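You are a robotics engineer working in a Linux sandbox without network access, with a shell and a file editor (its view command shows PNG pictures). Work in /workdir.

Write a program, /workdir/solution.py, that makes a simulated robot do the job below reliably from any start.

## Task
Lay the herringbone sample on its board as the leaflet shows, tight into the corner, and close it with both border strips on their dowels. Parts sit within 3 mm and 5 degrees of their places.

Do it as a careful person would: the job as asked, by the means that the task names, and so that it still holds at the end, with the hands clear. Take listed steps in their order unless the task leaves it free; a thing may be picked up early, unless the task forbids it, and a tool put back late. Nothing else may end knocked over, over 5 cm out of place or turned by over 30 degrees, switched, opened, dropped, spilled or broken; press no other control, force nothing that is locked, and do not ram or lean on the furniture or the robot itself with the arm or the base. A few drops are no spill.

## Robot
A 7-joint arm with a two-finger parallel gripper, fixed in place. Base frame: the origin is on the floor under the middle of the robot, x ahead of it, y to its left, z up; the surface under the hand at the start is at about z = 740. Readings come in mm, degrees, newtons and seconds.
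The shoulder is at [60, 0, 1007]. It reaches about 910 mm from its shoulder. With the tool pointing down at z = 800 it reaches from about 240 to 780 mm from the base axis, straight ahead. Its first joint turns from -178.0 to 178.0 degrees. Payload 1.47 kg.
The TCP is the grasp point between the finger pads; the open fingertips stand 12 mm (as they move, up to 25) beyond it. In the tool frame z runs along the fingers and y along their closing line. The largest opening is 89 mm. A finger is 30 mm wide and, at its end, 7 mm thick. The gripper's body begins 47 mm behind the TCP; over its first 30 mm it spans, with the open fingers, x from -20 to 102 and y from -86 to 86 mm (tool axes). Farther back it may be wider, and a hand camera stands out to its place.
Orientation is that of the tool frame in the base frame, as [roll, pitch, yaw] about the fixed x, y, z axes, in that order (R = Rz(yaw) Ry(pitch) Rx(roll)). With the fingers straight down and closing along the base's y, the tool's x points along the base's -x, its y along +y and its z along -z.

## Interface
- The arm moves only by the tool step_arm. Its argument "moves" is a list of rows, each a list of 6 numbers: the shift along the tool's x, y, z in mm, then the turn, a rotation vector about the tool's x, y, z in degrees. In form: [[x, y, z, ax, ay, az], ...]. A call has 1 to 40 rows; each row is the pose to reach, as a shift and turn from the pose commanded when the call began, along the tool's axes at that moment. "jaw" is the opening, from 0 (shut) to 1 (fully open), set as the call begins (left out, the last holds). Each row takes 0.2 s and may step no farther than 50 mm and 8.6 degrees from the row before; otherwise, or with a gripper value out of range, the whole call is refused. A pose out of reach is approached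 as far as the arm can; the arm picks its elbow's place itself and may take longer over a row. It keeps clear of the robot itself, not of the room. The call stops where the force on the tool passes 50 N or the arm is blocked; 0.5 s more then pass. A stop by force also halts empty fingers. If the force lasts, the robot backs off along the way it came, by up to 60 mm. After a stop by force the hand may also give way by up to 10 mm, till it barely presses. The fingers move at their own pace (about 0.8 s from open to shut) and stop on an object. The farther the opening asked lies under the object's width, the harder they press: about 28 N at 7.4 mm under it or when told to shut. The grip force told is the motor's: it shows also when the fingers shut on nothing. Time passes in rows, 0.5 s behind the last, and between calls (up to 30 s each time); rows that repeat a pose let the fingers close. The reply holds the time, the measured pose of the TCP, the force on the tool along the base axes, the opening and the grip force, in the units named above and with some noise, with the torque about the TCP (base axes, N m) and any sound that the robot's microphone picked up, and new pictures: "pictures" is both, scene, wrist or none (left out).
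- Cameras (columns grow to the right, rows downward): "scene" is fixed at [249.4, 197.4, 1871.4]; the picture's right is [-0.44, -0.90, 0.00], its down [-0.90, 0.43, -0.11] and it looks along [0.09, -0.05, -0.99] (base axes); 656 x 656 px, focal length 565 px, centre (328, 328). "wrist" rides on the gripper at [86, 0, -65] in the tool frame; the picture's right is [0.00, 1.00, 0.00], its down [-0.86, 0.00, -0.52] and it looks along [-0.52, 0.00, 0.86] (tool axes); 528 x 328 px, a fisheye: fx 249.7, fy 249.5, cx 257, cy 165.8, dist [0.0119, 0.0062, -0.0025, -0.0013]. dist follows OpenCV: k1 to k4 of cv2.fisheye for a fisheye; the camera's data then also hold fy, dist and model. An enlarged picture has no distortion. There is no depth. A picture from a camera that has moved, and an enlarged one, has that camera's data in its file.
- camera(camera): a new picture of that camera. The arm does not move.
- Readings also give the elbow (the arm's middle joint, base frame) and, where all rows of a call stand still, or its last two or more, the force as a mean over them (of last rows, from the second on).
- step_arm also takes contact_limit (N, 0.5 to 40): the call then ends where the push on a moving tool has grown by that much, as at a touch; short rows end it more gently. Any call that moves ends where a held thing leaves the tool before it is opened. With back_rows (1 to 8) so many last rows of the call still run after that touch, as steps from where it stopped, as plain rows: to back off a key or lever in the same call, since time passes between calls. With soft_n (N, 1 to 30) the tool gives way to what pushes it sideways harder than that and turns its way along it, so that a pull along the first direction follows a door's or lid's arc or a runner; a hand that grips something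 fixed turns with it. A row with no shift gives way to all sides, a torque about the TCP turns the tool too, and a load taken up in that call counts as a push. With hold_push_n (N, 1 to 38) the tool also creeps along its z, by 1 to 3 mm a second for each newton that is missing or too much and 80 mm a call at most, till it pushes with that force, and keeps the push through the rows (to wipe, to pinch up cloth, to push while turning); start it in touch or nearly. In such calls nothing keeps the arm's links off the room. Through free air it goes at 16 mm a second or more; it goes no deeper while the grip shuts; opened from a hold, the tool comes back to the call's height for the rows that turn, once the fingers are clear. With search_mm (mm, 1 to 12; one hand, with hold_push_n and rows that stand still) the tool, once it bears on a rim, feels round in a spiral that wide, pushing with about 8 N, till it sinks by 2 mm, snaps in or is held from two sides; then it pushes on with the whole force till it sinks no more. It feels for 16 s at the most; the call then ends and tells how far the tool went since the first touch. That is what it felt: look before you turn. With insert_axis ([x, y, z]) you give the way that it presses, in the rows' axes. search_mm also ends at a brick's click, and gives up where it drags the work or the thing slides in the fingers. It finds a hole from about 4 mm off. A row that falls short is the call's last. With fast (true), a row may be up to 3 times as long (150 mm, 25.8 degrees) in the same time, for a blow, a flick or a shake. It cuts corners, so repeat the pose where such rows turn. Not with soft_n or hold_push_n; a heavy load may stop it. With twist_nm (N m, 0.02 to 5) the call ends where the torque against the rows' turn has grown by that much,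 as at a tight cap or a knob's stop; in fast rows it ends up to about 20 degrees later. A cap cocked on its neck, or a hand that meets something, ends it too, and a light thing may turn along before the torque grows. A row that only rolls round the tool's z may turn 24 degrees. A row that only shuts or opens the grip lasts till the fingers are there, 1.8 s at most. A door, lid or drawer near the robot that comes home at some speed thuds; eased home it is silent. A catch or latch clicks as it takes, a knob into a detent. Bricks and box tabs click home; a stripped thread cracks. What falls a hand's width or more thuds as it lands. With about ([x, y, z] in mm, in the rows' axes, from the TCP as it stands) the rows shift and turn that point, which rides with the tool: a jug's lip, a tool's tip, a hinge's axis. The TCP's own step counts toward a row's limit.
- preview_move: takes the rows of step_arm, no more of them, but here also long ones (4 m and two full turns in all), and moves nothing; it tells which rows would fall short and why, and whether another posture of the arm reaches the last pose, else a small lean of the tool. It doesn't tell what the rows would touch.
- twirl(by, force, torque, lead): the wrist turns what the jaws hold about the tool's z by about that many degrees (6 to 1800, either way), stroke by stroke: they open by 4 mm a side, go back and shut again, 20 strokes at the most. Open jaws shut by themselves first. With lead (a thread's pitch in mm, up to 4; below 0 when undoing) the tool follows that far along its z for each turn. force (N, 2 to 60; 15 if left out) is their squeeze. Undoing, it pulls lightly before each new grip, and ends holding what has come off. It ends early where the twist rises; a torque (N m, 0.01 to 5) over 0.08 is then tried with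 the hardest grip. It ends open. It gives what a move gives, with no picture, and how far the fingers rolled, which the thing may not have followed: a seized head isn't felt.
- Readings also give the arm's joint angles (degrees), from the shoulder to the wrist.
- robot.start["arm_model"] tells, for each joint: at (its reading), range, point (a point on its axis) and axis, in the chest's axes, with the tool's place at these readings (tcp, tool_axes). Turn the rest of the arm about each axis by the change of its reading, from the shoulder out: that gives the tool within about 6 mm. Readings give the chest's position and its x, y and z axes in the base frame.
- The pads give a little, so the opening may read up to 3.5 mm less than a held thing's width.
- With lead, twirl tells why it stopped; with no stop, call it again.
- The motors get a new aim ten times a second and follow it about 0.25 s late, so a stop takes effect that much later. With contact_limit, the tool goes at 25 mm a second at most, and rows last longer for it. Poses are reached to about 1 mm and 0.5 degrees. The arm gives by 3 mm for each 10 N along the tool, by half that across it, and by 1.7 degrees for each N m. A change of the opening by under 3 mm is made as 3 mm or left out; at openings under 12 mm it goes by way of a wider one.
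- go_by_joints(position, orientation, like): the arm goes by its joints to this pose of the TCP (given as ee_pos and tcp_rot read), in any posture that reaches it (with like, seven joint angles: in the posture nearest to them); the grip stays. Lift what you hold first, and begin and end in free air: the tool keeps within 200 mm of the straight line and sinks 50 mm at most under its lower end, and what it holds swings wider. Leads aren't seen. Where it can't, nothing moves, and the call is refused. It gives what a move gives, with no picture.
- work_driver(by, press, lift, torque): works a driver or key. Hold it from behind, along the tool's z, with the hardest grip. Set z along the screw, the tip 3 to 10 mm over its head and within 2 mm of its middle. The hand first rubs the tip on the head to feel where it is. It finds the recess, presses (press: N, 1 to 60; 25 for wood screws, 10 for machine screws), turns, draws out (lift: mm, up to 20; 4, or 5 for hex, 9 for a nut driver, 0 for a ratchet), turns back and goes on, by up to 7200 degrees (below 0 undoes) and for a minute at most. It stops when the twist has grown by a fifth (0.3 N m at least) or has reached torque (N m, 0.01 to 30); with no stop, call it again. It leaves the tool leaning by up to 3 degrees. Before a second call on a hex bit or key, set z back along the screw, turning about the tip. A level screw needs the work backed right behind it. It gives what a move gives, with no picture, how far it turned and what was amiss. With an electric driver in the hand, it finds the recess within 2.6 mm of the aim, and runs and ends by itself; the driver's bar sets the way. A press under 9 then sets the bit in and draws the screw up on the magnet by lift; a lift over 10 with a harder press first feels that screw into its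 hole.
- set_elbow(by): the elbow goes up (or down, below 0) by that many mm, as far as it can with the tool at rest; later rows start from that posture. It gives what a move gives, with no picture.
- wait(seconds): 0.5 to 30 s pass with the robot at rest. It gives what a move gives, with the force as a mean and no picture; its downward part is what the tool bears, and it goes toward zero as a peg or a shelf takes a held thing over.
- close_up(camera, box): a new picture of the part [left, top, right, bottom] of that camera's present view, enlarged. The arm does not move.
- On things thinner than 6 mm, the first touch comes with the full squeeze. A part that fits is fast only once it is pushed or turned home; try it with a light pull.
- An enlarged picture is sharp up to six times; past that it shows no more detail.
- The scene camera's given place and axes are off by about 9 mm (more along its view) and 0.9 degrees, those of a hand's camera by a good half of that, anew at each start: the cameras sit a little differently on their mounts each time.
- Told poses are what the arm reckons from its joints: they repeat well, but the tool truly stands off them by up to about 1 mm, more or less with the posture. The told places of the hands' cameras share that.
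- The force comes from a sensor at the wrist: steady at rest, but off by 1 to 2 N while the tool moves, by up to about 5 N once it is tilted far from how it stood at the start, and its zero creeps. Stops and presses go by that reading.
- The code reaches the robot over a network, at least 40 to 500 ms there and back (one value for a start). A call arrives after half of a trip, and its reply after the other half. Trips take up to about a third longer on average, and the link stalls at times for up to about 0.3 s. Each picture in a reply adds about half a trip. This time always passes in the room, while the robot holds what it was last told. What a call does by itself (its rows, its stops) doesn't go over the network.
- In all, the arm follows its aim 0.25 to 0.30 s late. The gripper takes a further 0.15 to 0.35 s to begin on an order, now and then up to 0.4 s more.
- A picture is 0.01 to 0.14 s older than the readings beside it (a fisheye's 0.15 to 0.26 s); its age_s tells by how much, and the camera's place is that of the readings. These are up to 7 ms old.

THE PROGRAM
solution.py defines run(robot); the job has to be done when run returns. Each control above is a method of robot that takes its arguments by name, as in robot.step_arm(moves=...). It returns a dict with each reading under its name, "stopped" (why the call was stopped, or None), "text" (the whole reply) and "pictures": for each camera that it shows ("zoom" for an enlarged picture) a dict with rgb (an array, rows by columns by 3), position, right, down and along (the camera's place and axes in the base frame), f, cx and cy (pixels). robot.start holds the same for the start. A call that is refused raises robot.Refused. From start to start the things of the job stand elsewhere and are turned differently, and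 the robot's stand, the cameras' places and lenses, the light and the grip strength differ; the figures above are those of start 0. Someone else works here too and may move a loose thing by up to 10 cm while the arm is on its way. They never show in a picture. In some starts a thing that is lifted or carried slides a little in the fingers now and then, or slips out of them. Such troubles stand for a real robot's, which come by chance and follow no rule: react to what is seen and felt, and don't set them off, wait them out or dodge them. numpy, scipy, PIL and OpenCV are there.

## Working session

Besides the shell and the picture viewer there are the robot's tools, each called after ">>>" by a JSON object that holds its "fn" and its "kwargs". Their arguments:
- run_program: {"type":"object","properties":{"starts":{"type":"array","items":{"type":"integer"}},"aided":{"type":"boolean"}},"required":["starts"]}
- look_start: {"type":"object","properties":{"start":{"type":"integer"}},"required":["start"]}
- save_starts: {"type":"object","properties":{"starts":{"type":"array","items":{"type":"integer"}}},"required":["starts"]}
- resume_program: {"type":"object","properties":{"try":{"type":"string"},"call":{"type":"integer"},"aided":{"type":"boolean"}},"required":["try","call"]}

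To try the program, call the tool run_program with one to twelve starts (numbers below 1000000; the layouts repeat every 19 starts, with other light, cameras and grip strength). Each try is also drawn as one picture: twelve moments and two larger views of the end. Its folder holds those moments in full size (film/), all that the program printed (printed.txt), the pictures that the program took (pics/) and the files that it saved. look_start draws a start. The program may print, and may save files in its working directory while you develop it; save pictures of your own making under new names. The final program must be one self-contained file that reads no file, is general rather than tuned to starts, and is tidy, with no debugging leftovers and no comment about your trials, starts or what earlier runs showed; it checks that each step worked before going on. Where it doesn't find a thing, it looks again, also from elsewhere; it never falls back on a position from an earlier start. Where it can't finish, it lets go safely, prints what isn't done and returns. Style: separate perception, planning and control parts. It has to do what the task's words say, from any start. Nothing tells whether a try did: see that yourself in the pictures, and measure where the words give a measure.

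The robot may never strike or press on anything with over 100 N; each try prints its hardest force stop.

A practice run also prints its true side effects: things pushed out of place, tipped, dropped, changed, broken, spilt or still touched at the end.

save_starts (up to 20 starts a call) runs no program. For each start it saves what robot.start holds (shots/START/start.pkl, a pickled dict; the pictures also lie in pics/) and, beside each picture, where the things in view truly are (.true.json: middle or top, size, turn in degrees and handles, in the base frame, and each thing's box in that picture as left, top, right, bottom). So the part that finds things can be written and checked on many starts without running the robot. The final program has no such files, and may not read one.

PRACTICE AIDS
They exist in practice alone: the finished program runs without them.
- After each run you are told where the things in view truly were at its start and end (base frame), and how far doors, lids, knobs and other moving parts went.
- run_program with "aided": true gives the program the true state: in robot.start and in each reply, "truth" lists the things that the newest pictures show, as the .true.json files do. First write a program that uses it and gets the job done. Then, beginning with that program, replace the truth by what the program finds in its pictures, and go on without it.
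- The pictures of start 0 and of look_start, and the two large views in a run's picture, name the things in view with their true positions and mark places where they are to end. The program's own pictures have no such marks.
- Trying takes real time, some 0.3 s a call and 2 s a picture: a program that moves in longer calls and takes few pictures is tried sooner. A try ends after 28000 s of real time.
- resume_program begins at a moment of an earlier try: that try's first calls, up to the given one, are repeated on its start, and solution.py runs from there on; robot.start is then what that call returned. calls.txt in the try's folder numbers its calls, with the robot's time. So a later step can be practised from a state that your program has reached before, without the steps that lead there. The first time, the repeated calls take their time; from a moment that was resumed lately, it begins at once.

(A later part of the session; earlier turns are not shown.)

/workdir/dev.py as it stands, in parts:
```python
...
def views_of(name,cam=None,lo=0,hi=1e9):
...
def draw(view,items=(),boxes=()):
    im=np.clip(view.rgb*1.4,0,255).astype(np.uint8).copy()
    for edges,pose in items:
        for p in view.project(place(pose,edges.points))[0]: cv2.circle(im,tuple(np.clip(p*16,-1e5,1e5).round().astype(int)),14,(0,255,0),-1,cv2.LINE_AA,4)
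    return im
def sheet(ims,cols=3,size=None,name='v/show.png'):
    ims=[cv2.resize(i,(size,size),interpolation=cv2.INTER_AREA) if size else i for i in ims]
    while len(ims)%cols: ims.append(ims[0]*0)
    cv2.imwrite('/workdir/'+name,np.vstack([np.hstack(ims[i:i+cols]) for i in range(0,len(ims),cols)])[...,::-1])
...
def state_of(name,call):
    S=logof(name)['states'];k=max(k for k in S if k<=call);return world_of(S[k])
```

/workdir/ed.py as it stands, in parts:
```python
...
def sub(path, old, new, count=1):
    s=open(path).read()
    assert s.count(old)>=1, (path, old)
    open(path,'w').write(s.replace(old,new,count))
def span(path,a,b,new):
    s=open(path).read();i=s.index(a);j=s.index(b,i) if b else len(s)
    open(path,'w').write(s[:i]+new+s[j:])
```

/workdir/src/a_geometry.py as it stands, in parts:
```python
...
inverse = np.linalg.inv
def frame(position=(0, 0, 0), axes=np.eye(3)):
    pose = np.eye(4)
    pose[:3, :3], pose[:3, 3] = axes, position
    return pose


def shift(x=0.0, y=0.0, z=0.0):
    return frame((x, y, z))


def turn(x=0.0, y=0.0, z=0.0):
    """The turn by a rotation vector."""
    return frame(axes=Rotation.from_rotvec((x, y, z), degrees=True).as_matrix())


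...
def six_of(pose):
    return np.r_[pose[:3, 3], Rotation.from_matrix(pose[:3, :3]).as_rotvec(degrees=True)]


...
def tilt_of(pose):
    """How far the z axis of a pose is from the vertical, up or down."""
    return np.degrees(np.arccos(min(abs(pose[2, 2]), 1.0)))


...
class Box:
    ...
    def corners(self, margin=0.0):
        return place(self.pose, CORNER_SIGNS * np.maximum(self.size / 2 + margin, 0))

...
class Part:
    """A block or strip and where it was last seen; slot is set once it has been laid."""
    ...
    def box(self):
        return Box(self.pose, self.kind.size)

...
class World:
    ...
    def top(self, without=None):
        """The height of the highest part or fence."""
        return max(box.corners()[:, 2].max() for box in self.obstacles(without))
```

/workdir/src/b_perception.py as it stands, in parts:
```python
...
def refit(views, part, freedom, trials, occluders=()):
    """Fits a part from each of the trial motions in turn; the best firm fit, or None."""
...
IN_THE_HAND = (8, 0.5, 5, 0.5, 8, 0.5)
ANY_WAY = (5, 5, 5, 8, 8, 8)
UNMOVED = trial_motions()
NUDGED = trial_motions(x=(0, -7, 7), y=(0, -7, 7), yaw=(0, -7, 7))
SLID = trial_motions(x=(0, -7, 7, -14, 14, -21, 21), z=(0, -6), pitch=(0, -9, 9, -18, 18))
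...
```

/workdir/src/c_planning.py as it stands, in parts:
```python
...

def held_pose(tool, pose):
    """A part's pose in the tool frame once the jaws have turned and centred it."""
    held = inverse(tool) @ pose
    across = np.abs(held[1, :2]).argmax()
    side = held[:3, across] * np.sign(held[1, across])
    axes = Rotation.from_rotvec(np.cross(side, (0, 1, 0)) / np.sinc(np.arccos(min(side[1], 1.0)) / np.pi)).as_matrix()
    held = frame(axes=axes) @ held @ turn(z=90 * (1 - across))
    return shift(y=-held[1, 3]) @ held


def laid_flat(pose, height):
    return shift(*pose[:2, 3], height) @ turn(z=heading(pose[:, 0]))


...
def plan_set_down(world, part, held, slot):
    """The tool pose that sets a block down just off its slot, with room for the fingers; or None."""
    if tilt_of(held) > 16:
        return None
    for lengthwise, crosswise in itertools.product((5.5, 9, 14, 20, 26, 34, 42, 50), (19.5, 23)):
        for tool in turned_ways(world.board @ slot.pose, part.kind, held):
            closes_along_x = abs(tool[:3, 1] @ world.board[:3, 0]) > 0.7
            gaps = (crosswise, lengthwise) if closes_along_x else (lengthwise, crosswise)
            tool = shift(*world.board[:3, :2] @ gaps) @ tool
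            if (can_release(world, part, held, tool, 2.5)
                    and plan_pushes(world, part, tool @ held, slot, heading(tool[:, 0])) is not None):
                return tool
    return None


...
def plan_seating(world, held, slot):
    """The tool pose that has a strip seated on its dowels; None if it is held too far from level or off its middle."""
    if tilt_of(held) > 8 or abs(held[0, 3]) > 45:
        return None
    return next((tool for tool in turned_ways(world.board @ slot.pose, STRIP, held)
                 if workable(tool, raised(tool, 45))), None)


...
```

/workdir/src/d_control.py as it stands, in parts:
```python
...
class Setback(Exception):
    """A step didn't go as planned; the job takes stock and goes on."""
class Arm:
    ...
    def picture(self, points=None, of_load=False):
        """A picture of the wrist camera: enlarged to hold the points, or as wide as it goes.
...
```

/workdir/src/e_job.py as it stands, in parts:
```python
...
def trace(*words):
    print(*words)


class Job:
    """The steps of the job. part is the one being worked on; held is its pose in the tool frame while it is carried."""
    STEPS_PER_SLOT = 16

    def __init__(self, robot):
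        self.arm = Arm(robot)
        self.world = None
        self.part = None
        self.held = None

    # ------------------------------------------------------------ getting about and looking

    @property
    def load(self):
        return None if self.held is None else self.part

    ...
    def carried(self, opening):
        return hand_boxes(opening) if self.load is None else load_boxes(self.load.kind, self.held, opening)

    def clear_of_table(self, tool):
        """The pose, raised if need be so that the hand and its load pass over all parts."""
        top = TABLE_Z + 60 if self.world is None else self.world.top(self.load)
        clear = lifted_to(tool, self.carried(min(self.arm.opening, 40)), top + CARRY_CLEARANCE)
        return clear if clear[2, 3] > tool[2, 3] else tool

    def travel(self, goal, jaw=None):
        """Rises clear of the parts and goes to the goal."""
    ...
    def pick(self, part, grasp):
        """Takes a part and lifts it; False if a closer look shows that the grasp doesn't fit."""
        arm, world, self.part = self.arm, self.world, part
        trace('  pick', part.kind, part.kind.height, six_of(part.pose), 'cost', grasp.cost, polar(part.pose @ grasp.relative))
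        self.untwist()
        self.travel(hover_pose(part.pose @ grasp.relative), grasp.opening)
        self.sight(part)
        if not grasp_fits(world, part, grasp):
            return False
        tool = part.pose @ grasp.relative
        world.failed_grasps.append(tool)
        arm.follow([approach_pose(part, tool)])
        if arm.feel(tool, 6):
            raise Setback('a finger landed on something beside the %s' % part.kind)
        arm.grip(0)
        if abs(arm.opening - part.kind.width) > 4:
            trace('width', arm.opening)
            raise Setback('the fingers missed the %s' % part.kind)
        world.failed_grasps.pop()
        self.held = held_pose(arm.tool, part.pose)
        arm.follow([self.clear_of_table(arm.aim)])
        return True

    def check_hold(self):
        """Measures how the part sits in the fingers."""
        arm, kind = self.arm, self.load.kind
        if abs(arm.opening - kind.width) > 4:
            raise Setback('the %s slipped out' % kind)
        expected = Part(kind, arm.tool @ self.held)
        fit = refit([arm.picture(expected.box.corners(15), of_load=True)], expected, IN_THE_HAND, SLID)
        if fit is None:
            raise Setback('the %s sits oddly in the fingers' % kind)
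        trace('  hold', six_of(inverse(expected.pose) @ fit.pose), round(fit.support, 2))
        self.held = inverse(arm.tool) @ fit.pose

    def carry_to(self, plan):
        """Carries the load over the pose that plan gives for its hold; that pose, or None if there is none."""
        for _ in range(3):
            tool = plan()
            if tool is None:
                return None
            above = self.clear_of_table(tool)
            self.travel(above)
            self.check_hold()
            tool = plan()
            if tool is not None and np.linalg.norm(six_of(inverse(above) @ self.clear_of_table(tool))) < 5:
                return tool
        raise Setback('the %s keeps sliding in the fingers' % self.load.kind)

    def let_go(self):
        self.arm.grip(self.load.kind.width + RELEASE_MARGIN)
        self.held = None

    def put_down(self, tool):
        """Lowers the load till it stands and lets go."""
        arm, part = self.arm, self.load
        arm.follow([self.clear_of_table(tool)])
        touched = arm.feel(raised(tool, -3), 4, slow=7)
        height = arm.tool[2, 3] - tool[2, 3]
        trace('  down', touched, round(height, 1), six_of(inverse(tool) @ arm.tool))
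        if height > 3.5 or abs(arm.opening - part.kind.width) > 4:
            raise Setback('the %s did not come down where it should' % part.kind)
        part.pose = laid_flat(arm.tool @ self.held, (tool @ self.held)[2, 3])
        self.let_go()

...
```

```bash
cd /workdir && sed -n 330,630p src/b_perception.py; cat src/z_dev.py build.sh ed.py
```

```text
                masks = [((x >= xs[0]) & (x <= xs[1]) & (y >= ys[0]) & (y <= ys[1]), w) for xs, ys, w in patches]
                kernel = sum(mask * w / max(mask.sum(), 1) for mask, w in masks)
                score = score + cv2.filter2D(image.astype(np.float32), -1, kernel, borderType=cv2.BORDER_CONSTANT)
            if allowed is not None:
                score = np.where(allowed, score, -np.inf)
            row, column = np.unravel_index(score.argmax(), score.shape)
            if score[row, column] > best[0]:
                best = (score[row, column], shift(*(self.LOW + self.step * np.array([column, row]))) @ turn(z=yaw))
        return best


def ramp(values, low, high):
    return np.clip((values - low) / (high - low), 0, 1)


# ---------------------------------------------------------------- the board, the table and the leaflet

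def find_board(views):
    """The board's rough pose, from its red corner around a plain field; None if it isn't in the pictures."""
    table = TableMap(3.0)
    tones, seen = table.blend(views, TABLE_Z + PLATE_THICKNESS + THICKNESS)
    red = ramp(tones[..., 1], 0.3, 0.55) * seen
    plain = ramp(-np.abs(tones[..., 0] - 0.05), -0.4, -0.25) * seen
    near, far = -FIELD / 2, FIELD / 2
    fence, outside, whole = (near - 24, near), (near - 42, near - 28), (near - 24, far)
    layers = [(red, [(fence, whole, 0.3), (whole, fence, 0.3), (outside, whole, -0.15), (whole, outside, -0.15),
                     ((near + 14, far), (near + 14, far), -0.4)]),
              (plain, [((near + 20, far), (near + 20, far), 0.4)])]
    _, pose = table.best_match(layers, 235, np.arange(0, 360, 6))
    score, pose = table.best_match(layers, 235, heading(pose[:, 0]) + np.arange(-4, 4.1, 1))
    return pose @ shift(near, near, TABLE_Z + PLATE_THICKNESS) if score > 0.65 else None


def board_colour(views, board):
    """The colour of the bare grey field, which serves as the camera's white."""
    cells = place(board, [(x, y, 0) for x in range(40, 220, 10) for y in range(40, 220, 10)])
    colours = np.concatenate([view.colours(cells) for view in views])
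    return np.median(colours / colours[:, 1:2], axis=0)


def calibrate(views, board, camera):
    """Fits the board's pose and the camera's seat on its mount to views from several sides.

    Sets the camera's mount and returns the board's fit.
    """
    def posed(unknowns):
        return (board @ motion(unknowns[:6] * (20, 20, 0, 0, 0, 3)), motion(unknowns[6:] * (4, 4, 6, 0.6, 0.6, 0.6)))

    def misfit(unknowns):
        pose, mount = posed(unknowns)
        return np.concatenate([m.misfit(pose, m.view.told @ mount) for m in matches])

    edges, unknowns = board_edges(), np.zeros(12)
    pose, camera.mount = posed(unknowns)
    for number, (reach, tolerance) in enumerate(((3.0, 2.0), (3.0, 0.8), (2.0, 0.5), (1.5, 0.4), (1.2, 0.3))):
        matches = [match_edges(view, edges, pose, reach, moved(FENCES, pose), number == 0) for view in views]
        unknowns = solve(misfit, unknowns, tolerance)
        pose, camera.mount = posed(unknowns)
    return Fit.of(matches, pose)


def find_table(views, world):
    """The corners of the table's top: around what is known of it and the ground of the colour seen at the board."""
    table = TableMap(3.0)
    tones, seen = table.blend(views, TABLE_Z)
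    plate = [PLATE.moved(world.board)]
    around = table.cover(plate, 60) & ~table.cover(plate, 20) & seen
    if not around.any():
        return world.table
    alike = (np.linalg.norm(tones[..., :2] - np.median(tones[around][:, :2], axis=0), axis=2) < 0.25) & seen
    alike = cv2.morphologyEx(alike.astype(np.uint8), cv2.MORPH_OPEN, np.ones((4, 4)))
    labels = cv2.connectedComponents(alike | table.cover(plate, 40))[1]
    points = table.points(TABLE_Z)[labels == labels[table.cover(plate, 0)][0]][:, :2]
    return cv2.boxPoints(cv2.minAreaRect(np.r_[points, world.table].astype(np.float32)))


def find_leaflet(views, board):
    """The pose of the leaflet that stands behind the board, from its lower edge; None if it isn't seen."""
    table = TableMap(3.0)
    tones, seen = table.blend(views, TABLE_Z)
    cloth = (1 - 2 * ramp(tones[..., 0], -0.35, -0.12)) * seen
    local = place(inverse(board), table.points(TABLE_Z))
    behind = (local[..., 0] < -45) & (local[..., 0] > -330) & (np.abs(local[..., 1] - FIELD / 2) < 300)
    half = LEAFLET_WIDTH / 2
    layers = [(cloth, [((-14, -2), (-half, half), 0.35), ((2, 14), (-half, half), -0.35),
                       ((0, 20), (half + 2, half + 30), 0.1), ((0, 20), (-half - 30, -half - 2), 0.1),
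                       ((2, 20), (half - 30, half - 2), -0.05), ((2, 20), (2 - half, 30 - half), -0.05)])]
    score, pose = table.best_match(layers, 250, heading(-board[:, 0]) + np.arange(-40, 40.1, 1.5), behind)
    return raised(pose, TABLE_Z) if score > 0.55 else None


# ---------------------------------------------------------------- parts

def best_views(views, box):
    """The two views that show a box most fully and from nearest."""
    worth = {view: view.sees(box.corners()).mean() / np.linalg.norm(view.eye - box.centre) for view in views}
    return sorted(views, key=worth.get, reverse=True)[:2]


def top_face(box):
    return place(box.pose, box.size * list(itertools.product(np.linspace(-0.42, 0.42, 9), (-0.3, 0, 0.3), [0.5])))


def wood_of(views, box):
    """Which wood the top of a box shows; None if it isn't wood all over, or is hidden."""
    x, y, z = box.size / 2 + (14, 14, 0)
    around = place(box.pose, Edges.of_prism(rectangle((-x, x), (-y, y)), -z, 0, 8.0).points)
    for view in views:
        top, ground = (view.camera.tones(view.colours(points)) for points in (top_face(box), around))
        if len(top) < 12:
            continue
        warmth, redness, lightness = np.median(top, axis=0)
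        if np.mean(top[:, 0] > 0.12) < 0.8:
            return None
        if redness > 0.45:
            return 'cherry'
        cloth = ground[ground[:, 0] < -0.2, 2]
        paleness = lightness - np.median(cloth) - 0.4 if len(cloth) > 5 else 0.0
        return 'oak' if paleness + 3 * (warmth - 2 * redness - 0.03) > 0 else 'walnut'
    return None


def footprint_map(table, views, world):
    """Maps of what stands on the table: how surely a cell is under wood, and the tones of its top."""
    top = TABLE_Z + THICKNESS
    solid, tones, total = 0, 0, 1e-6
    for view in views:
        picture = view.tones()
        wooden = ramp(picture[..., 0], -0.1, 0.3)
        unknown = np.maximum(view.outline([PLATE.moved(world.board)]), 1 - view.open_area)
        levels = [table.lay(view, np.maximum(wooden, unknown), z) for z in (TABLE_Z + 3, top - 8)]
        weight = table.weight(view, top, view.open_area * (1 - view.outline(world.leaflet_boxes())))
        solid = solid + weight * np.min(levels + [table.lay(view, wooden, top)], axis=0)
        tones = tones + weight[..., None] * table.lay(view, picture, top)
        total = total + weight
    return solid / total, tones / total[..., None]


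def find_blobs(views, world, known):
    """The wooden things on the table that aren't among the known boxes, each as a level box."""
    table = TableMap(1.5)
    solid, tones = footprint_map(table, views, world)
    wood = (solid > 0.5) & ~table.cover([PLATE.moved(world.board)] + known, 1.5)
    red = cv2.medianBlur(tones[..., 1].astype(np.float32), 5) > 0.42
    blobs = []
    for mask in (wood & red, wood & ~red):
        mask = cv2.morphologyEx(mask.astype(np.uint8), cv2.MORPH_CLOSE, np.ones((3, 3)))
        mask = cv2.morphologyEx(mask, cv2.MORPH_OPEN, cv2.getStructuringElement(cv2.MORPH_ELLIPSE, (7, 7)))
        for contour in cv2.findContours(mask, cv2.RETR_EXTERNAL, cv2.CHAIN_APPROX_SIMPLE)[0]:
            centre, sides, angle = cv2.minAreaRect(contour)
            pose = shift(*(table.LOW + np.array(centre) * table.step), TABLE_Z + THICKNESS / 2)
            if cv2.contourArea(contour) * table.step ** 2 > 400 and world.on_table([pose[:3, 3]]):
                size = np.r_[np.sort(sides)[::-1] * table.step + 1, THICKNESS]
                blobs.append(Box(pose @ turn(z=angle + (0 if sides[0] > sides[1] else 90)), size))
    return blobs


def identify(views, blob, support):
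    """The part that a blob is, if that share of its edges shows; else None."""
    if not np.any([view.sees(blob.corners(5)) for view in views], axis=0).all():
        return None
    views = best_views(views, blob)
    wood = wood_of(views, blob)
    for kind in dict.fromkeys(KIT):
        if kind.wood == wood and (np.abs(blob.size - kind.size - 2) < (16, 11, 11)).all():
            fit = fit_edges(views, part_edges(kind), blob.pose, ON_A_LEVEL, (5.0, 3.0, 2.0))
            if fit.support > support:
                return Part(kind, fit.pose)
    return None


def still_there(views, part):
    """Whether a part lies where it was last seen; it is taken to unless a view from above shows otherwise."""
    rays = {view: view.eye - part.box.centre for view in views}
    views = best_views([view for view, ray in rays.items() if ray[2] > 1.2 * np.hypot(*ray[:2])
                        and view.sees(top_face(part.box)).mean() > 0.8], part.box)
    if not views:
        return True
    fit = fit_edges(views, part_edges(part.kind), part.pose, ON_A_LEVEL, (3.0, 2.0))
    in_place = fit.support > 0.45 and np.linalg.norm(fit.pose[:3, 3] - part.box.centre) < 3.5
    wooden = wood_of(views, part.box) is not None
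    return (in_place or wooden) if part.slot is not None else (in_place and wooden)


def fit_laid(views, world, part):
    """The fit of a part that should lie in its slot, where a tight joint may hide one of its edges; or None."""
    occluders = world.obstacles(part)
    fit = refit(views, part, ON_A_LEVEL, NUDGED, occluders)
    if fit is None and views:
        fit = fit_edges(views, part_edges(part.kind), part.pose, ON_A_LEVEL, (3.0, 1.5), occluders)
        return fit if fit.support > 0.68 else None
    return fit


def take_stock(views, world, support=0.45):
    """Forgets the parts that have left their places and adds those that lie flat and free on the table."""
    world.parts = [part for part in world.parts if still_there(views, part)]
    for blob in find_blobs(views, world, world.part_boxes()):
        part = identify(views, blob, support)
        if part is not None and part.kind in world.missing():
            world.parts.append(part)


# ---------------------------------------------------------------- a part that has fallen

def novelty(view, world):
    """Where a picture shows wood (1) or bare ground (-1) apart from the known things, and where it has new edges."""
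    tones = view.tones()
    wooden = ramp(tones[..., 0], 0.0, 0.2)
    tops = moved(FENCES, world.board) + world.part_boxes()
    plate_rim = view.outline([PLATE.moved(world.board)], 1.0) - view.outline([lid_of(PLATE.moved(world.board))], -1.0)
    known = np.maximum(view.outline(tops + moved(DOWELS, world.board), 1.0), plate_rim)
    for box in tops:
        face = view.outline([lid_of(box)], -1.5) > 0
        if face.any():
            known[face] = 1 - ramp(np.abs(tones[face] - np.median(tones[face], axis=0)).sum(1), 0.4, 0.7)
    slopes = [cv2.Sobel(view.rgb, cv2.CV_32F, *order) for order in ((1, 0), (0, 1))]
    edges = ramp(np.linalg.norm(np.dstack(slopes), axis=2) / (2 * view.brightness + 60), 0.1, 0.35)
    for box in tops + [PLATE.moved(world.board)]:
        for shape in (box, lid_of(box)):
            edges *= 1 - view.outline([shape], 1.8) + view.outline([shape], -1.8)
    return np.dstack([wooden * (1 - known) - (1 - wooden), edges]) * view.open_area[..., None]


def lid_of(box):
    """The top face of a box, as a box with no height."""
    return Box(box.pose @ shift(z=box.size[2] / 2), box.size * (1, 1, 0))


def search_part(views, world, near):
    """Looks around a point for any of the missing parts, however it has come to rest; the likeliest, or None."""
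    table = TableMap(1.5)
    ground = np.full((table.rows, table.columns), TABLE_Z, np.float32)
    for box in world.obstacles():
        ground = np.maximum(ground, table.cover([box], -2.0) * np.float32(box.corners()[:, 2].max()))
    maps = {view: novelty(view, world) for view in views}
    best_merit, best = 1.4, None
    for kind in [stance for kind in dict.fromkeys(world.missing()) for stance in kind.stances]:
        for pose in likely_poses(maps, table, ground, kind, near):
            for fit, bonus in resting_fits(views, world, kind, pose):
                part = Part(kind, fit.pose)
                merit = (fit.support + pose_scores(maps, kind, fit.pose[None])[0] + bonus
                         + 0.2 * (wood_of(views, part.box) == kind.wood) - tilt_of(fit.pose) / 600)
                trace('    candidate', kind, kind.height, round(merit, 2), round(fit.support, 2), six_of(fit.pose)) if merit > 1.9 else None
                if fit.support > 0.5 and merit > best_merit and world.on_table([part.box.centre]):
                    best_merit, best = merit, part
    trace('  search', round(best_merit, 2), best and (str(best.kind), best.kind.height, six_of(best.pose)))
    return best


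def resting_fits(views, world, kind, pose):
    """A part's fit with any tilt and, with a bonus as the likelier case, its fit on the nearest level that can bear it."""
    edges, reaches = part_edges(kind), (5.0, 3.0, 2.0, 1.5)
    free = fit_edges(views, edges, pose, ANY_WAY, reaches, world.obstacles())
    if tilt_of(free.pose) > 15:
        return [(free, 0.0)]
    top = place(free.pose, (0, 0, kind.height / 2))
    levels = TABLE_Z + np.array([0, PLATE_THICKNESS, THICKNESS, PLATE_THICKNESS + THICKNESS])
    level = levels[np.abs(levels + kind.height - top[2]).argmin()]
    pose = shift(*top[:2], level + kind.height / 2) @ turn(z=heading(free.pose[:, 0]))
    return [(free, 0.0), (fit_edges(views, edges, pose, ON_A_LEVEL, reaches, world.obstacles()), 0.12)]


def pose_scores(maps, kind, poses):
    """For each pose, how much of the part would cover new wood and how much of its rim new edges."""
    body = np.array(list(itertools.product(np.linspace(-1, 1, 5), (-1, 0, 1), (-1, 1)))) * (kind.size / 2 - 2)
    rim = part_edges(kind).points[part_edges(kind).side >= 0]
    points = np.r_[body, rim[np.linspace(0, len(rim) - 1, 26).astype(int)]]
    points = points @ poses[:, :3, :3].transpose(0, 2, 1) + poses[:, None, :3, 3]
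    values = np.mean([sample(image, view.project(points)[0]) for view, image in maps.items()], axis=0)
    return values[:, :len(body), 0].mean(1) + values[:, len(body):, 1].mean(1)


def likely_poses(maps, table, ground, kind, near):
    """The best resting poses of a few swarms of guesses that are narrowed down step by step."""
    random = np.random.default_rng(0)
    underside = np.array(list(itertools.product(np.linspace(-1, 1, 13), np.linspace(-1, 1, 5), [-1]))) * kind.size / 2

    def resting(guesses):
        poses = np.tile(np.eye(4), (len(guesses), 1, 1))
        poses[:, :3, :3] = Rotation.from_euler('ZYX', guesses[:, 2:5], degrees=True).as_matrix()
        poses[:, :2, 3] = guesses[:, :2]
        points = underside @ poses[:, :3, :3].transpose(0, 2, 1) + poses[:, None, :3, 3]
        below = sample(ground, (points[..., :2] - table.LOW) / table.step)
        poses[:, 2, 3] = (below - points[..., 2]).max(1) + np.maximum(guesses[:, 5], -2)
        return poses

    steepness = min(1.0, 70 / kind.length)
    spread = np.array([8, 8, 12 * steepness, 8 * steepness, 12, 3])
    blurred = [{view: cv2.GaussianBlur(image, (0, 0), blur) for view, image in maps.items()} for blur in (7, 4, 2, 1)]
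    best = []
    for yaw in np.arange(0, 180, 45):
        guesses = random.uniform((*near[:2] - 110, yaw - 25, 0, 0, 0), (*near[:2] + 110, yaw + 25, 0, 0, 0), (3000, 6))
        for step in range(12):
            scores = pose_scores(blurred[step // 3], kind, resting(guesses)) - 0.005 * np.abs(guesses[:, 5])
            elite = guesses[np.argsort(-scores)[:30]]
            guesses = np.r_[elite, np.repeat(elite, 12, axis=0) + random.normal(size=(360, 6)) * spread * 0.82 ** step]
            guesses[:, 3:5] = np.clip(guesses[:, 3:5], -50, 50)
        best.append(resting(elite[:1])[0])
    return best


# ---- DEV ONLY
import pickle as _pickle, time as _time, traceback as _tb, base64 as _b64
np.set_printoptions(precision=1, suppress=True, linewidth=170)
_STATE = None
_MODE = None
class _Rec:
    def __init__(s, robot):
        s.r, s.log, s.Refused = robot, [], robot.Refused
        s.start = robot.start
    def __getattr__(s, name):
        def call(**kw):
            try:
                r = getattr(s.r, name)(**kw)
            except s.Refused as e:
                s.log.append((name, kw, str(e))); raise
            d = {k: v for k, v in r.items() if k not in ('pictures',)}
            d['pictures'] = {k: dict(p, rgb=cv2.imencode('.jpg', np.asarray(p['rgb'], np.uint8), [1, 95])[1]) for k, p in (r.get('pictures') or {}).items()}
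            s.log.append((name, kw, d)); return r
        return call
def _dump(job):
    w = job.world
    return dict(board=w.board, leaflet=w.leaflet, table=w.table, mount=job.arm.camera.mount, white=job.arm.camera.white, jaw=job.arm.jaw, aim=job.arm.aim,
                failed=list(w.failed_grasps),
                parts=[(p.kind.wood, p.kind.length, p.kind.width, p.kind.height, p.pose.copy(), None if p.slot is None else SLOTS.index(p.slot)) for p in w.parts])
def _load(job, d):
    w = job.world = World(d['board']); w.leaflet = d['leaflet']; w.table = d.get("table", d.get("spread")); job.arm.camera.mount = d['mount']; job.arm.camera.white = d['white']
    w.parts = [Part(Kind(*p[:4]), p[4], None if p[5] is None else SLOTS[p[5]]) for p in d['parts']]
    job.arm.jaw = d['jaw']; job.arm.aim = d['aim']; w.failed_grasps = d['failed']
def _devrun(robot, _run=run):
    rec = _Rec(robot); t = _time.process_time()
    import builtins
    lines = []; states = {}
    def tr(*w): lines.append('[%d] ' % len(rec.log) + ' '.join(str(x) for x in w))
    def pr(*w): tr(*w); builtins.print(*w)
    globals()['trace'] = tr; globals()['print'] = pr
    if not hasattr(Job, '_advance'): Job._advance, Job._set_up = Job.advance, Job.set_up
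    def advance(job, slot):
        states[len(rec.log)] = _dump(job); return Job._advance(job, slot)
    Job.advance = advance
    if _STATE:
        def set_up(job):
            if 'ee_pos' not in robot.start: pass
            _load(job, _pickle.loads(_b64.b64decode(_STATE)))
        Job.set_up = set_up
    try:
        _MODE(rec) if _MODE else _run(rec)
    except Exception:
        pr(_tb.format_exc())
    builtins.print('calls', len(rec.log), 'cpu %.0f' % (_time.process_time() - t))
    open('trace.txt', 'w').write('\n'.join(lines) + '\n')
    _pickle.dump(dict(start={k: v for k, v in robot.start.items() if k != 'pictures'}, log=rec.log, states=states), open('log.pkl', 'wb'))
run = _devrun
#!/bin/bash
# build.sh [final | resume RUN CALL | mode FILE]
cd /workdir
if [ "$1" = final ]; then cat src/[a-e]_*.py | python3 strip.py > solution.py; else cat src/[a-e]_*.py src/z_dev.py > solution.py; fi
while [ $# -gt 0 ]; do
 if [ "$1" = resume ]; then python3 - "$2" "$3" >> solution.py <<'PY'
import sys,pickle,glob,base64
L=pickle.load(open(sorted(glob.glob('/workdir/runs/*%s*'%sys.argv[1]))[-1]+'/log.pkl','rb'))
print('_STATE = %r'%base64.b64encode(pickle.dumps(L['states'][int(sys.argv[2])])).decode())
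PY
 shift 3
 elif [ "$1" = mode ]; then cat "$2" >> solution.py; shift 2
 else shift; fi
done
python3 -m py_compile solution.py && wc -l solution.py
A,B,C,D,E=('/workdir/src/'+n+'.py' for n in ('a_geometry','b_perception','c_planning','d_control','e_job'))
def sub(path, old, new, count=1):
    s=open(path).read()
    assert s.count(old)>=1, (path, old)
    open(path,'w').write(s.replace(old,new,count))
def span(path,a,b,new):
    s=open(path).read();i=s.index(a);j=s.index(b,i) if b else len(s)
    open(path,'w').write(s[:i]+new+s[j:])
```

```bash
cd /workdir && cat t_plan.py && cat dev.py && cat calls.py && ls modes runs | head -80
```

```text
import time,pickle,glob,sys
exec(''.join(open(f).read() for f in sorted(glob.glob('src/[a-e]_*.py'))))
np.set_printoptions(precision=1,suppress=True,linewidth=170)
for cx,cy in ((525,150),(725,150),(525,200),(625,50)):
    w=World(shift(cx,cy,752)@turn(z=180));w.leaflet=shift(cx+85,cy-120,740)
    t=time.time();out=[]
    for slot in BLOCK_SLOTS:
        p=Part(slot.kind,shift(400,400,749.5));w.parts.append(p)
        _,g=plan_grasp(w,[p]);held=held_pose(p.pose@g.relative,p.pose)
        tool=plan_set_down(w,p,held,slot)
        if tool is None: out.append((slot.name,None))
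        else:
            P=plan_pushes(w,p,tool@held,slot,heading(tool[:,0]))
            out.append((offset_from(w,slot,tool@held)[0][:2],[(int(q.opening),int(round(wrap(heading(q.end[:,0])))),int(round(tilt_of(q.end)))) for q in P]))
        p.pose=w.board@slot.pose;p.slot=slot
    print(cx,cy,time.time()-t)
    for o in out: print('  ',*o) if cx==525 and cy==150 or o[1] is None else 0
import time,pickle,glob,sys,os
exec(''.join(open(f).read() for f in sorted(glob.glob('/workdir/src/[a-e]_*.py'))))
np.set_printoptions(precision=1,suppress=True,linewidth=170)
def folder(name):
    return sorted(glob.glob('/workdir/runs/*%s'%name))[-1]
def logof(name): return pickle.load(open(folder(name)+'/log.pkl','rb'))
def decode(d):
    d=dict(d);d['pictures']={k:dict(p,rgb=cv2.imdecode(p['rgb'],1)) for k,p in d['pictures'].items()};return d
def views_of(name,cam=None,lo=0,hi=1e9):
    L=logof(name);cam=cam or Camera();V={};last=L['start']
    for i,(n,kw,d) in enumerate(L['log']):
        if isinstance(d,str): continue
        if n=='close_up':
            if lo<=i+1<=hi:
                T=frame(last['ee_pos'],Rotation.from_euler('xyz',last['tcp_rot'],degrees=True).as_matrix());w=last['gripper_width']
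                V[i+1]=v=View(decode(d)['pictures']['zoom'],cam,[] if last['grip_force']>10 and w>10 else moved(finger_boxes(w)+palm_boxes(w),T));v.tool=T;v.opening=w
        elif 'ee_pos' in d: last=d
    return V,cam
def draw(view,items=(),boxes=()):
    im=np.clip(view.rgb*1.4,0,255).astype(np.uint8).copy()
    for edges,pose in items:
        for p in view.project(place(pose,edges.points))[0]: cv2.circle(im,tuple(np.clip(p*16,-1e5,1e5).round().astype(int)),14,(0,255,0),-1,cv2.LINE_AA,4)
    return im
def sheet(ims,cols=3,size=None,name='v/show.png'):
    ims=[cv2.resize(i,(size,size),interpolation=cv2.INTER_AREA) if size else i for i in ims]
    while len(ims)%cols: ims.append(ims[0]*0)
    cv2.imwrite('/workdir/'+name,np.vstack([np.hstack(ims[i:i+cols]) for i in range(0,len(ims),cols)])[...,::-1])
class End(Exception): pass
class Replay:
    class Refused(Exception): pass
    def __init__(s,name,stop=None):
        L=logof(name);s.start=L['start'];s.log=L['log'][:stop];s.i=0
    def __getattr__(s,name):
        def call(**kw):
            if s.i>=len(s.log): raise End('end')
            n,k,d=s.log[s.i]
            if n!=name: raise End('diverged at %d: %s for %s'%(s.i,name,n))
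            s.i+=1
            if isinstance(d,str): raise s.Refused(d)
            return decode(d)
        return call
def replay(name,stop=None,quiet=True):
    r=Replay(name,stop);job=Job(r)
    globals()['trace']=(lambda *a:None) if quiet else (lambda *a:print('[%d]'%r.i,*a))
    try: job.set_up();job.lay_all()
    except (End,Failure) as e: print('replay:',e)
    return job

def world_of(d):
    w=World(d['board']);w.leaflet=d['leaflet'];w.table=d.get('table',d.get('spread'));cam=Camera();cam.mount=d['mount'];cam.white=d['white']
    w.parts=[Part(Kind(*p[:4]),p[4],None if p[5] is None else SLOTS[p[5]]) for p in d['parts']]
    return w,cam
def state_of(name,call):
    S=logof(name)['states'];k=max(k for k in S if k<=call);return world_of(S[k])
from dev import *
L=logof(sys.argv[1]);lo,hi=int(sys.argv[2]),int(sys.argv[3])
for i,(n,kw,d) in enumerate(L['log']):
    if not lo<=i+1<=hi: continue
    if isinstance(d,str): print(i+1,n,'REFUSED',d);continue
    if n=='close_up': print(i+1,'pic');continue
    m=kw.get('moves')
    print(i+1,n if not m else '%d rows %s'%(len(m),np.array(m[-1])),{k:round(v,2) for k,v in kw.items() if k in('contact_limit',)},'->',d['time'],d['ee_pos'],d['tcp_rot'],'F',d['force'],'w',d['gripper_width'],(d['stopped'] or '')[:int(sys.argv[4]) if len(sys.argv)>4 else 40], d['joint angles'] if len(sys.argv)>5 else '')
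modes:
elbow.py

runs:
002_start0
003_start0
004_start10
005_start10
007_start100
007_start101
007_start102
007_start103
007_start104
007_start105
007_start106
007_start107
007_start108
007_start12
008_start10
009_start0
010_start0
011_start0
012_start0
013_start0
014_start0
015_start0
016_start0
017_start0
017_start1
018_start0
019_start1
020_start13
020_start17
020_start2
020_start6
```

```bash
cd /workdir && cat > /tmp/e1.py <<'EOF'
from ed import *
span(C,'def held_pose(','def laid_flat(','''def held_poses(tool, pose):
    """A part's pose in the tool frame, with its y across the jaws: once they have turned and centred it, and before."""
    held = inverse(tool) @ pose
    held = held @ turn(z=90 * (abs(held[1, 0]) > abs(held[1, 1])))
    side = held[:3, 1] * np.sign(held[1, 1])
    axes = Rotation.from_rotvec(np.cross(side, (0, 1, 0)) / np.sinc(np.arccos(min(side[1], 1.0)) / np.pi)).as_matrix()
    flush = frame(axes=axes) @ held
    return shift(y=-flush[1, 3]) @ flush, held


def held_well(held, tilt):
    """Whether a part lies flush on the pads, with the tool within this angle of square to its top."""
    return abs(held[1, 1]) > np.cos(np.radians(3)) and tilt_of(held) <= tilt


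''')
sub(C,'''    if tilt_of(held) > 16:
        return None
    for lengthwise, crosswise in itertools.product((5.5, 9, 14,''','''    if not held_well(held, 16):
        return None
    for lengthwise, crosswise in itertools.product((5.5, 7.3, 9, 14,''')
sub(C,'if tilt_of(held) > 8 or abs(held[0, 3]) > 45:','if not held_well(held, 8) or abs(held[0, 3]) > 45:')
sub(E,'''        self.held = None

    # ------------------------------------------------------------ getting''','''        self.held = None
        self.held_askew = None

    # ------------------------------------------------------------ getting''')
sub(E,'''    """The steps of the job. part is the one being worked on; held is its pose in the tool frame while it is carried."""
''','''    """The steps of the job.

    part is the one being worked on. While it is carried, held is its pose in the tool frame,
    and held_askew the pose that it would have if the jaws hadn't turned it flush.
    """
''')
sub(E,'self.held = held_pose(arm.tool, part.pose)','self.held, self.held_askew = held_poses(arm.tool, part.pose)')
span(E,'        expected = Part(kind, arm.tool @ self.held)','    def let_go','''        expected = Part(kind, arm.tool @ self.held)
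        views = [arm.picture(expected.box.corners(15), of_load=True)]
        fit = (refit(views, expected, IN_THE_HAND, SLID)
               or refit(views, Part(kind, arm.tool @ self.held_askew), ASKEW_IN_THE_HAND, NUDGED))
        if fit is None:
            raise Setback('the %s sits oddly in the fingers' % kind)
        trace('  hold', six_of(inverse(expected.pose) @ fit.pose), round(fit.support, 2), arm.opening)
        self.held = inverse(arm.tool) @ fit.pose

    def carry_to(self, plan):
        """Carries the load over the pose that plan gives for its hold; that pose, or None if there is none."""
        for _ in range(4):
            tool, held = plan(), self.held
            if tool is None:
                return None
            self.travel(self.clear_of_table(tool))
            self.check_hold()
            if np.linalg.norm(six_of(inverse(held) @ self.held)) < 2.5:
                return tool @ held @ inverse(self.held)
        raise Setback('the %s keeps sliding in the fingers' % self.load.kind)

''')
sub(E,'if height > 3.5 or abs','if height > 8.5 or abs')
sub(B,'ANY_WAY = (5, 5, 5, 8, 8, 8)','ASKEW_IN_THE_HAND = (8, 2, 5, 8, 8, 8)\nANY_WAY = (5, 5, 5, 8, 8, 8)')
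EOF
python3 /tmp/e1.py && sed -i 's/held=held_pose(p.pose@g.relative,p.pose)/held=held_poses(p.pose@g.relative,p.pose)[0]/' t_plan.py && python3 t_plan.py; grep -h "hold" runs/020_*/trace.txt | awk '{print}' | head -70
```

```text
525 150 1.3499131202697754
   [19.5  5.5] [(0, 90, 0), (0, 90, 0), (0, 90, 0)]
   [ 5.5 19.5] [(0, 0, 0), (0, 0, 0), (0, 0, 0)]
   [19.5  5.5] [(0, 90, 0), (0, 90, 0), (0, 90, 0)]
   [19.5  5.5] [(0, 90, 0), (0, 90, 0), (0, 90, 0)]
   [ 5.5 19.5] [(0, 0, 0), (0, 0, 0), (0, 0, 0)]
   [ 5.5 19.5] [(0, 0, 0), (0, 0, 0), (0, 0, 0)]
   [ 5.5 23. ] [(0, 0, 0), (0, 0, 0), (0, 0, 0)]
   [19.5  5.5] [(0, 90, 0), (0, 90, 0), (0, 90, 0)]
   [23. 50.] [(0, 90, 6), (0, 90, 0), (22, 0, 0)]
   [ 5.5 19.5] [(0, 0, 0), (0, 0, 6), (0, 0, 0)]
   [26. 23.] [(0, 0, 0), (0, 0, 0), (0, 0, 0)]
   [19.5  5.5] [(0, -90, 0), (0, -90, 0), (0, -90, 0)]
   [ 5.5 19.5] [(0, 0, 0), (0, 0, 6), (0, 0, 0)]
   [19.5  5.5] [(0, -90, 0), (0, -90, 0), (0, -90, 0)]
   [ 5.5 19.5] [(0, 0, 0), (0, 0, 6), (0, 0, 0)]
   [ 7.3 19.5] [(0, 0, 0), (22, 0, 6), (0, 0, 0)]
725 150 0.5745916366577148
525 200 0.6226541996002197
625 50 0.5952391624450684
[33]   hold [ 0.3  0.3 -0.2 -0.1  0.3  0. ] 0.88
[36]   hold [-0.1 -0.9  0.2  0.   0.3  0.1] 0.96
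[39]   hold [-0.1  1.2 -4.1 -0.2  0.1  0.1] 0.91
[60]   hold [ 0.7  0.4 -0.4 -0.1  0.4  0.1] 0.91
[63]   hold [ 0.1 -1.  -0.   0.1  0.2 -0. ] 0.95
[66]   hold [-0.4  0.7 -0.1 -0.  -0.2  0. ] 0.95
[97]   hold [ 0.5  0.3 -0.4 -0.2  0.3 -0.1] 0.95
[127]   hold [ 1.5 -0.2 -1.7  0.  -1.1 -0.1] 1.0
[129]   hold [-0.6  0.5  0.7 -0.1  1.4  0.1] 0.97
[131]   hold [ 0.4 -0.2 -0.4  0.1 -1.5 -0. ] 1.0
[160]   hold [ 0.9 -0.1 -0.9  0.  -0.1  0. ] 0.89
[189]   hold [ 2.   0.1 -1.   0.  -1.1  0. ] 0.92
[220]   hold [ 0.6  0.2  0.4 -0.1 -0.1  0. ] 0.89
[249]   hold [-0.9 -0.3 -0.5  0.   0.3 -0.2] 0.95
[278]   hold [ 0.2  0.2  0.2  0.   0.5 -0. ] 0.91
[281]   hold [ 0.3 -0.7 -0.3  0.   0.2  0. ] 0.91
[284]   hold [-0.6  0.8  0.2 -0.  -0.2 -0.1] 0.89
[305]   hold [ 0.1  0.3 -0.4  0.   0.5  0. ] 0.91
[308]   hold [ 0.4 -0.8 -0.1  0.1 -0.1  0.1] 0.95
[311]   hold [ 0.1  0.8 -3.5 -0.   0.  -0.1] 0.91
[347]   hold [-0.1  0.1 -0.1  0.1  0.4 -0.2] 0.92
[376]   hold [-0.7  0.3 -0.7 -0.   0.2 -0.1] 0.93
[379]   hold [ 0.2 -0.7  0.6  0.1 -0.5  0. ] 0.98
[382]   hold [-0.3  0.9 -0.7 -0.   0.6 -0. ] 0.95
[403]   hold [ 0.1  0.1 -0.7  0.   0.4  0. ] 0.93
[406]   hold [ 0.2 -0.5  0.4  0.  -0.5  0. ] 0.98
[409]   hold [-0.1  0.7 -0.  -0.1  0.2 -0.2] 0.91
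[443]   hold [ 0.9  0.3 -0.2 -0.1 -0.1  0.2] 0.95
[473]   hold [-2.5  0.3  0.1 -0.  -2.  -0.3] 0.93
[502]   hold [-0.   0.2 -0.   0.1  0.4 -0.1] 0.95
[505]   hold [ 0.3 -0.7 -0.3  0.   0.3  0.2] 0.95
[508]   hold [-0.3  0.5  0.2  0.  -0.2 -0.1] 0.97
[538]   hold [ 1.3  0.3 -0.6 -0.1 -0.5 -0. ] 0.96
[568]   hold [-0.7  0.3 -0.1  0.1  0.6  0. ] 0.96
[571]   hold [-0.2 -0.4  0.   0.1 -0.7  0.2] 0.98
[575]   hold [-0.1  0.6 -0.4 -0.   0.7 -0.2] 0.96
[597]   hold [-0.7  0.3 -0.8 -0.   0.8 -0.4] 0.95
[600]   hold [ 0.8 -0.8  0.4  0.  -0.6  0.1] 0.96
[604]   hold [-0.7  0.6 -2.8 -0.   0.7  0. ] 0.95
[633]   hold [-13.8  -0.1  -0.3   0.   18.   -0.1] 0.85
[638]   hold [ 13.7   0.3   2.1   0.1 -17.2   0.3] 0.89
[642]   hold [-0.2 -0.3  0.7  0.3 -0.9  0.4] 0.92
[656]   hold [-0.4  0.   1.5  0.   2.2  0. ] 0.86
[685]   hold [ 1.2 -0.  -1.2  0.  -1.1 -0. ] 0.97
[697]   hold [ 0.6 -0.2 -0.7 -0.   0.2  0. ] 0.97
[709]   hold [ 1.1 -0.2 -0.9 -0.  -1.3  0. ] 0.94
[721]   hold [ 1.4 -0.  -0.9 -0.  -1.   0. ] 0.97
[733]   hold [ 0.6  0.1 -1.1  0.  -1.  -0. ] 0.97
[745]   hold [ 0.7 -0.2 -1.  -0.  -1.   0. ] 0.97
[757]   hold [ 1.5  0.1 -1.6 -0.  -1.3  0. ] 0.97
[769]   hold [ 1.2  0.  -1.2 -0.  -1.2  0.1] 0.97
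[781]   hold [ 1.2  0.1 -1.1 -0.  -1.2  0. ] 0.97
[793]   hold [ 1.2 -0.1 -1.   0.  -1.  -0. ] 0.97
[805]   hold [ 1.3 -0.1 -1.1  0.  -1.4 -0. ] 0.97
[817]   hold [ 0.5 -0.4 -0.8 -0.1 -0.9  0.1] 0.97
[829]   hold [ 0.7 -0.2 -1.   0.  -1.1 -0. ] 1.0
[841]   hold [ 0.8 -0.1 -1.2 -0.  -0.6  0. ] 0.97
[853]   hold [ 0.9 -0.  -1.4 -0.1 -0.9  0.1] 0.97
[865]   hold [ 1.5 -0.2 -1.  -0.  -1.4  0.1] 0.97
[43]   hold [-0.1  0.3 -0.5 -0.2  0.4  0.5] 0.95
[46]   hold [ 0.1 -0.3  0.1  0.  -0.2 -0.3] 0.95
[49]   hold [-0.1  0.3 -0.1 -0.2  0.1 -0. ] 0.92
[71]   hold [-0.5  0.4 -0.4 -0.1  0.5  0.3] 0.92
[74]   hold [ 0.5 -0.6 -0.3  0.1 -0.3  0. ] 0.96
[77]   hold [-0.5  0.8  1.  -0.2  0.3 -0.1] 0.92
[98]   hold [-0.6  0.4 -0.7 -0.2  0.5  0.2] 0.95
[101]   hold [ 0.5 -0.1  0.2  0.   0.2  0.1] 0.97
[131]   hold [ 1.1  0.4 -0.4 -0.2 -0.1  0.2] 0.95
[161]   hold [ 2.5 -0.6 -1.4 -0.  -0.9  0.1] 1.0
[163]   hold [-0.6  0.5  0.3 -0.1  0.7  0. ] 1.0
```

```bash
cd /workdir && sed -n '/^\[62[0-9]\]/,/^\[66[0-9]\]/p' runs/020_start13/trace.txt | head -20; cat > /tmp/v1.py <<'EOF'
from dev import *
w,cam=state_of('020_start13',633)
V,_=views_of('020_start13',cam,630,645)
print(V.keys())
ims=[draw(v) for k,v in V.items()]
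sheet(ims,3,400)
EOF
PYTHONPATH=. python3 /tmp/v1.py
```

```text
[621]   push True True 1.4 [-1.1  0.2  0.5] 0.0 [89.7  0.   0. ]
[625]   laid short oak block at row 5, column 5 [0.  0.1 0. ] -0.5825365176261954 1.0
[625] square walnut block at row 6, column 5 1
[625]   pick square walnut block 19.0 [581.3 118.  749.5   0.    0.   16.2] cost 61.0 [529.4  13.  775.8   2.6  -5.9 -12. ]
[627]   sight square walnut block [-0.2  0.5 -0.2] 1.0
[633]   hold [-13.8  -0.1  -0.3   0.   18.   -0.1] 0.85
[638]   hold [ 13.7   0.3   2.1   0.1 -17.2   0.3] 0.89
[642]   hold [-0.2 -0.3  0.7  0.3 -0.9  0.4] 0.92
[642]   park [ 320.  -160.   749.5    0.     0.   -31.6]
[644]   down True -0.6 [ 0.2 -0.6  0.7  0.2 -0.1  0.2]
[645] square walnut block at row 6, column 5 2
[645]   pick square walnut block 19.0 [ 320.6 -159.6  749.5    0.     0.   -31.7] cost 0.0 [305.6 -31.5 770.1  -0.2   0.    0. ]
[650]   sight square walnut block [ 1.7 -0.6 -0.1] 1.0
[656]   hold [-0.4  0.   1.5  0.   2.2  0. ] 0.86
[658]   down True 2.1 [ 0.4 -0.1 -2.1 -0.1  0.1 -0.2]
[659] square walnut block at row 6, column 5 3
[665]   push False False -0.4 [ 0.1  0.2 -0.2] 0.0 [ 3.3 -0.   0. ]Traceback (most recent call last):
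  File "/tmp/v1.py", line 1, in <module>
    from dev import *
  File "/workdir/dev.py", line 2, in <module>
    exec(''.join(open(f).read() for f in sorted(glob.glob('/workdir/src/[a-e]_*.py'))))
    ~~~~^^^^^^^^^^^^^^^^^^^^^^^^^^^^^^^^^^^^^^^^^^^^^^^^^^^^^^^^^^^^^^^^^^^^^^^^^^^^^^^
  File "<string>", line 12, in <module>
ModuleNotFoundError: No module named 'cv2'
```

View /workdir/v/show.png

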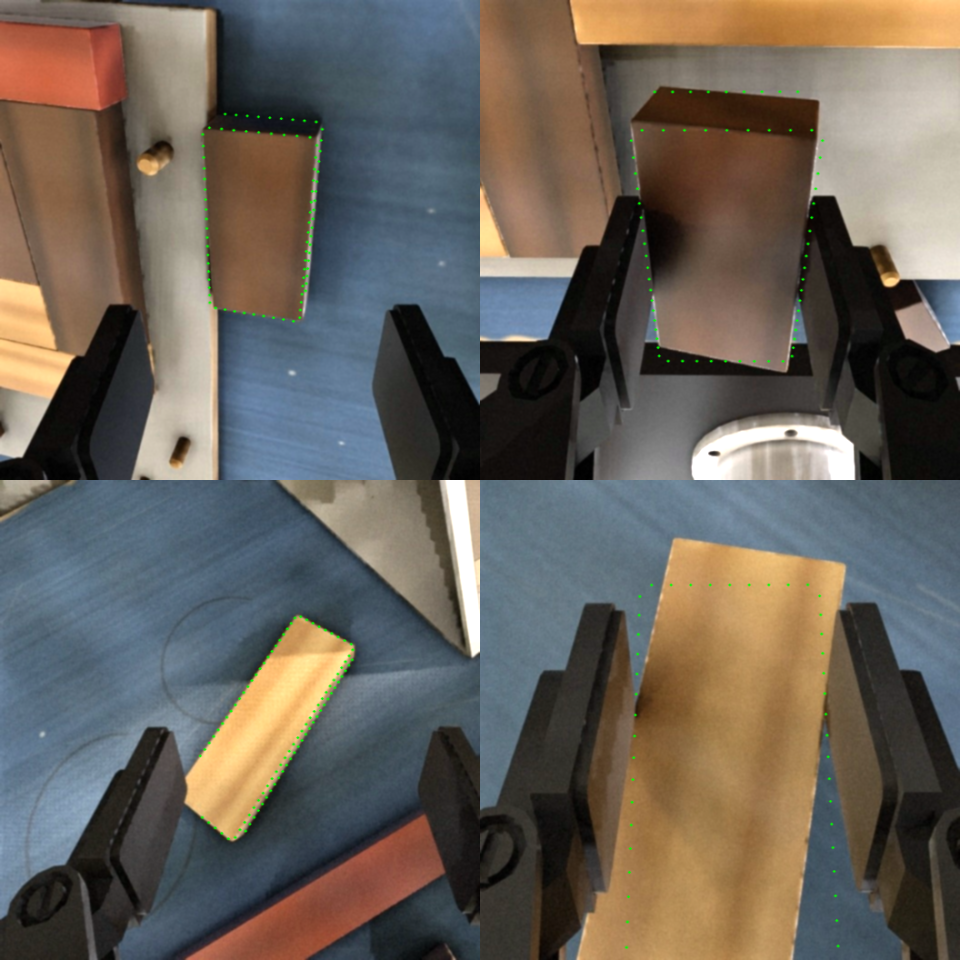

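```bash
cd /workdir && python3 /tmp/v1.py
```

```text
dict_keys([633, 638, 642])
```

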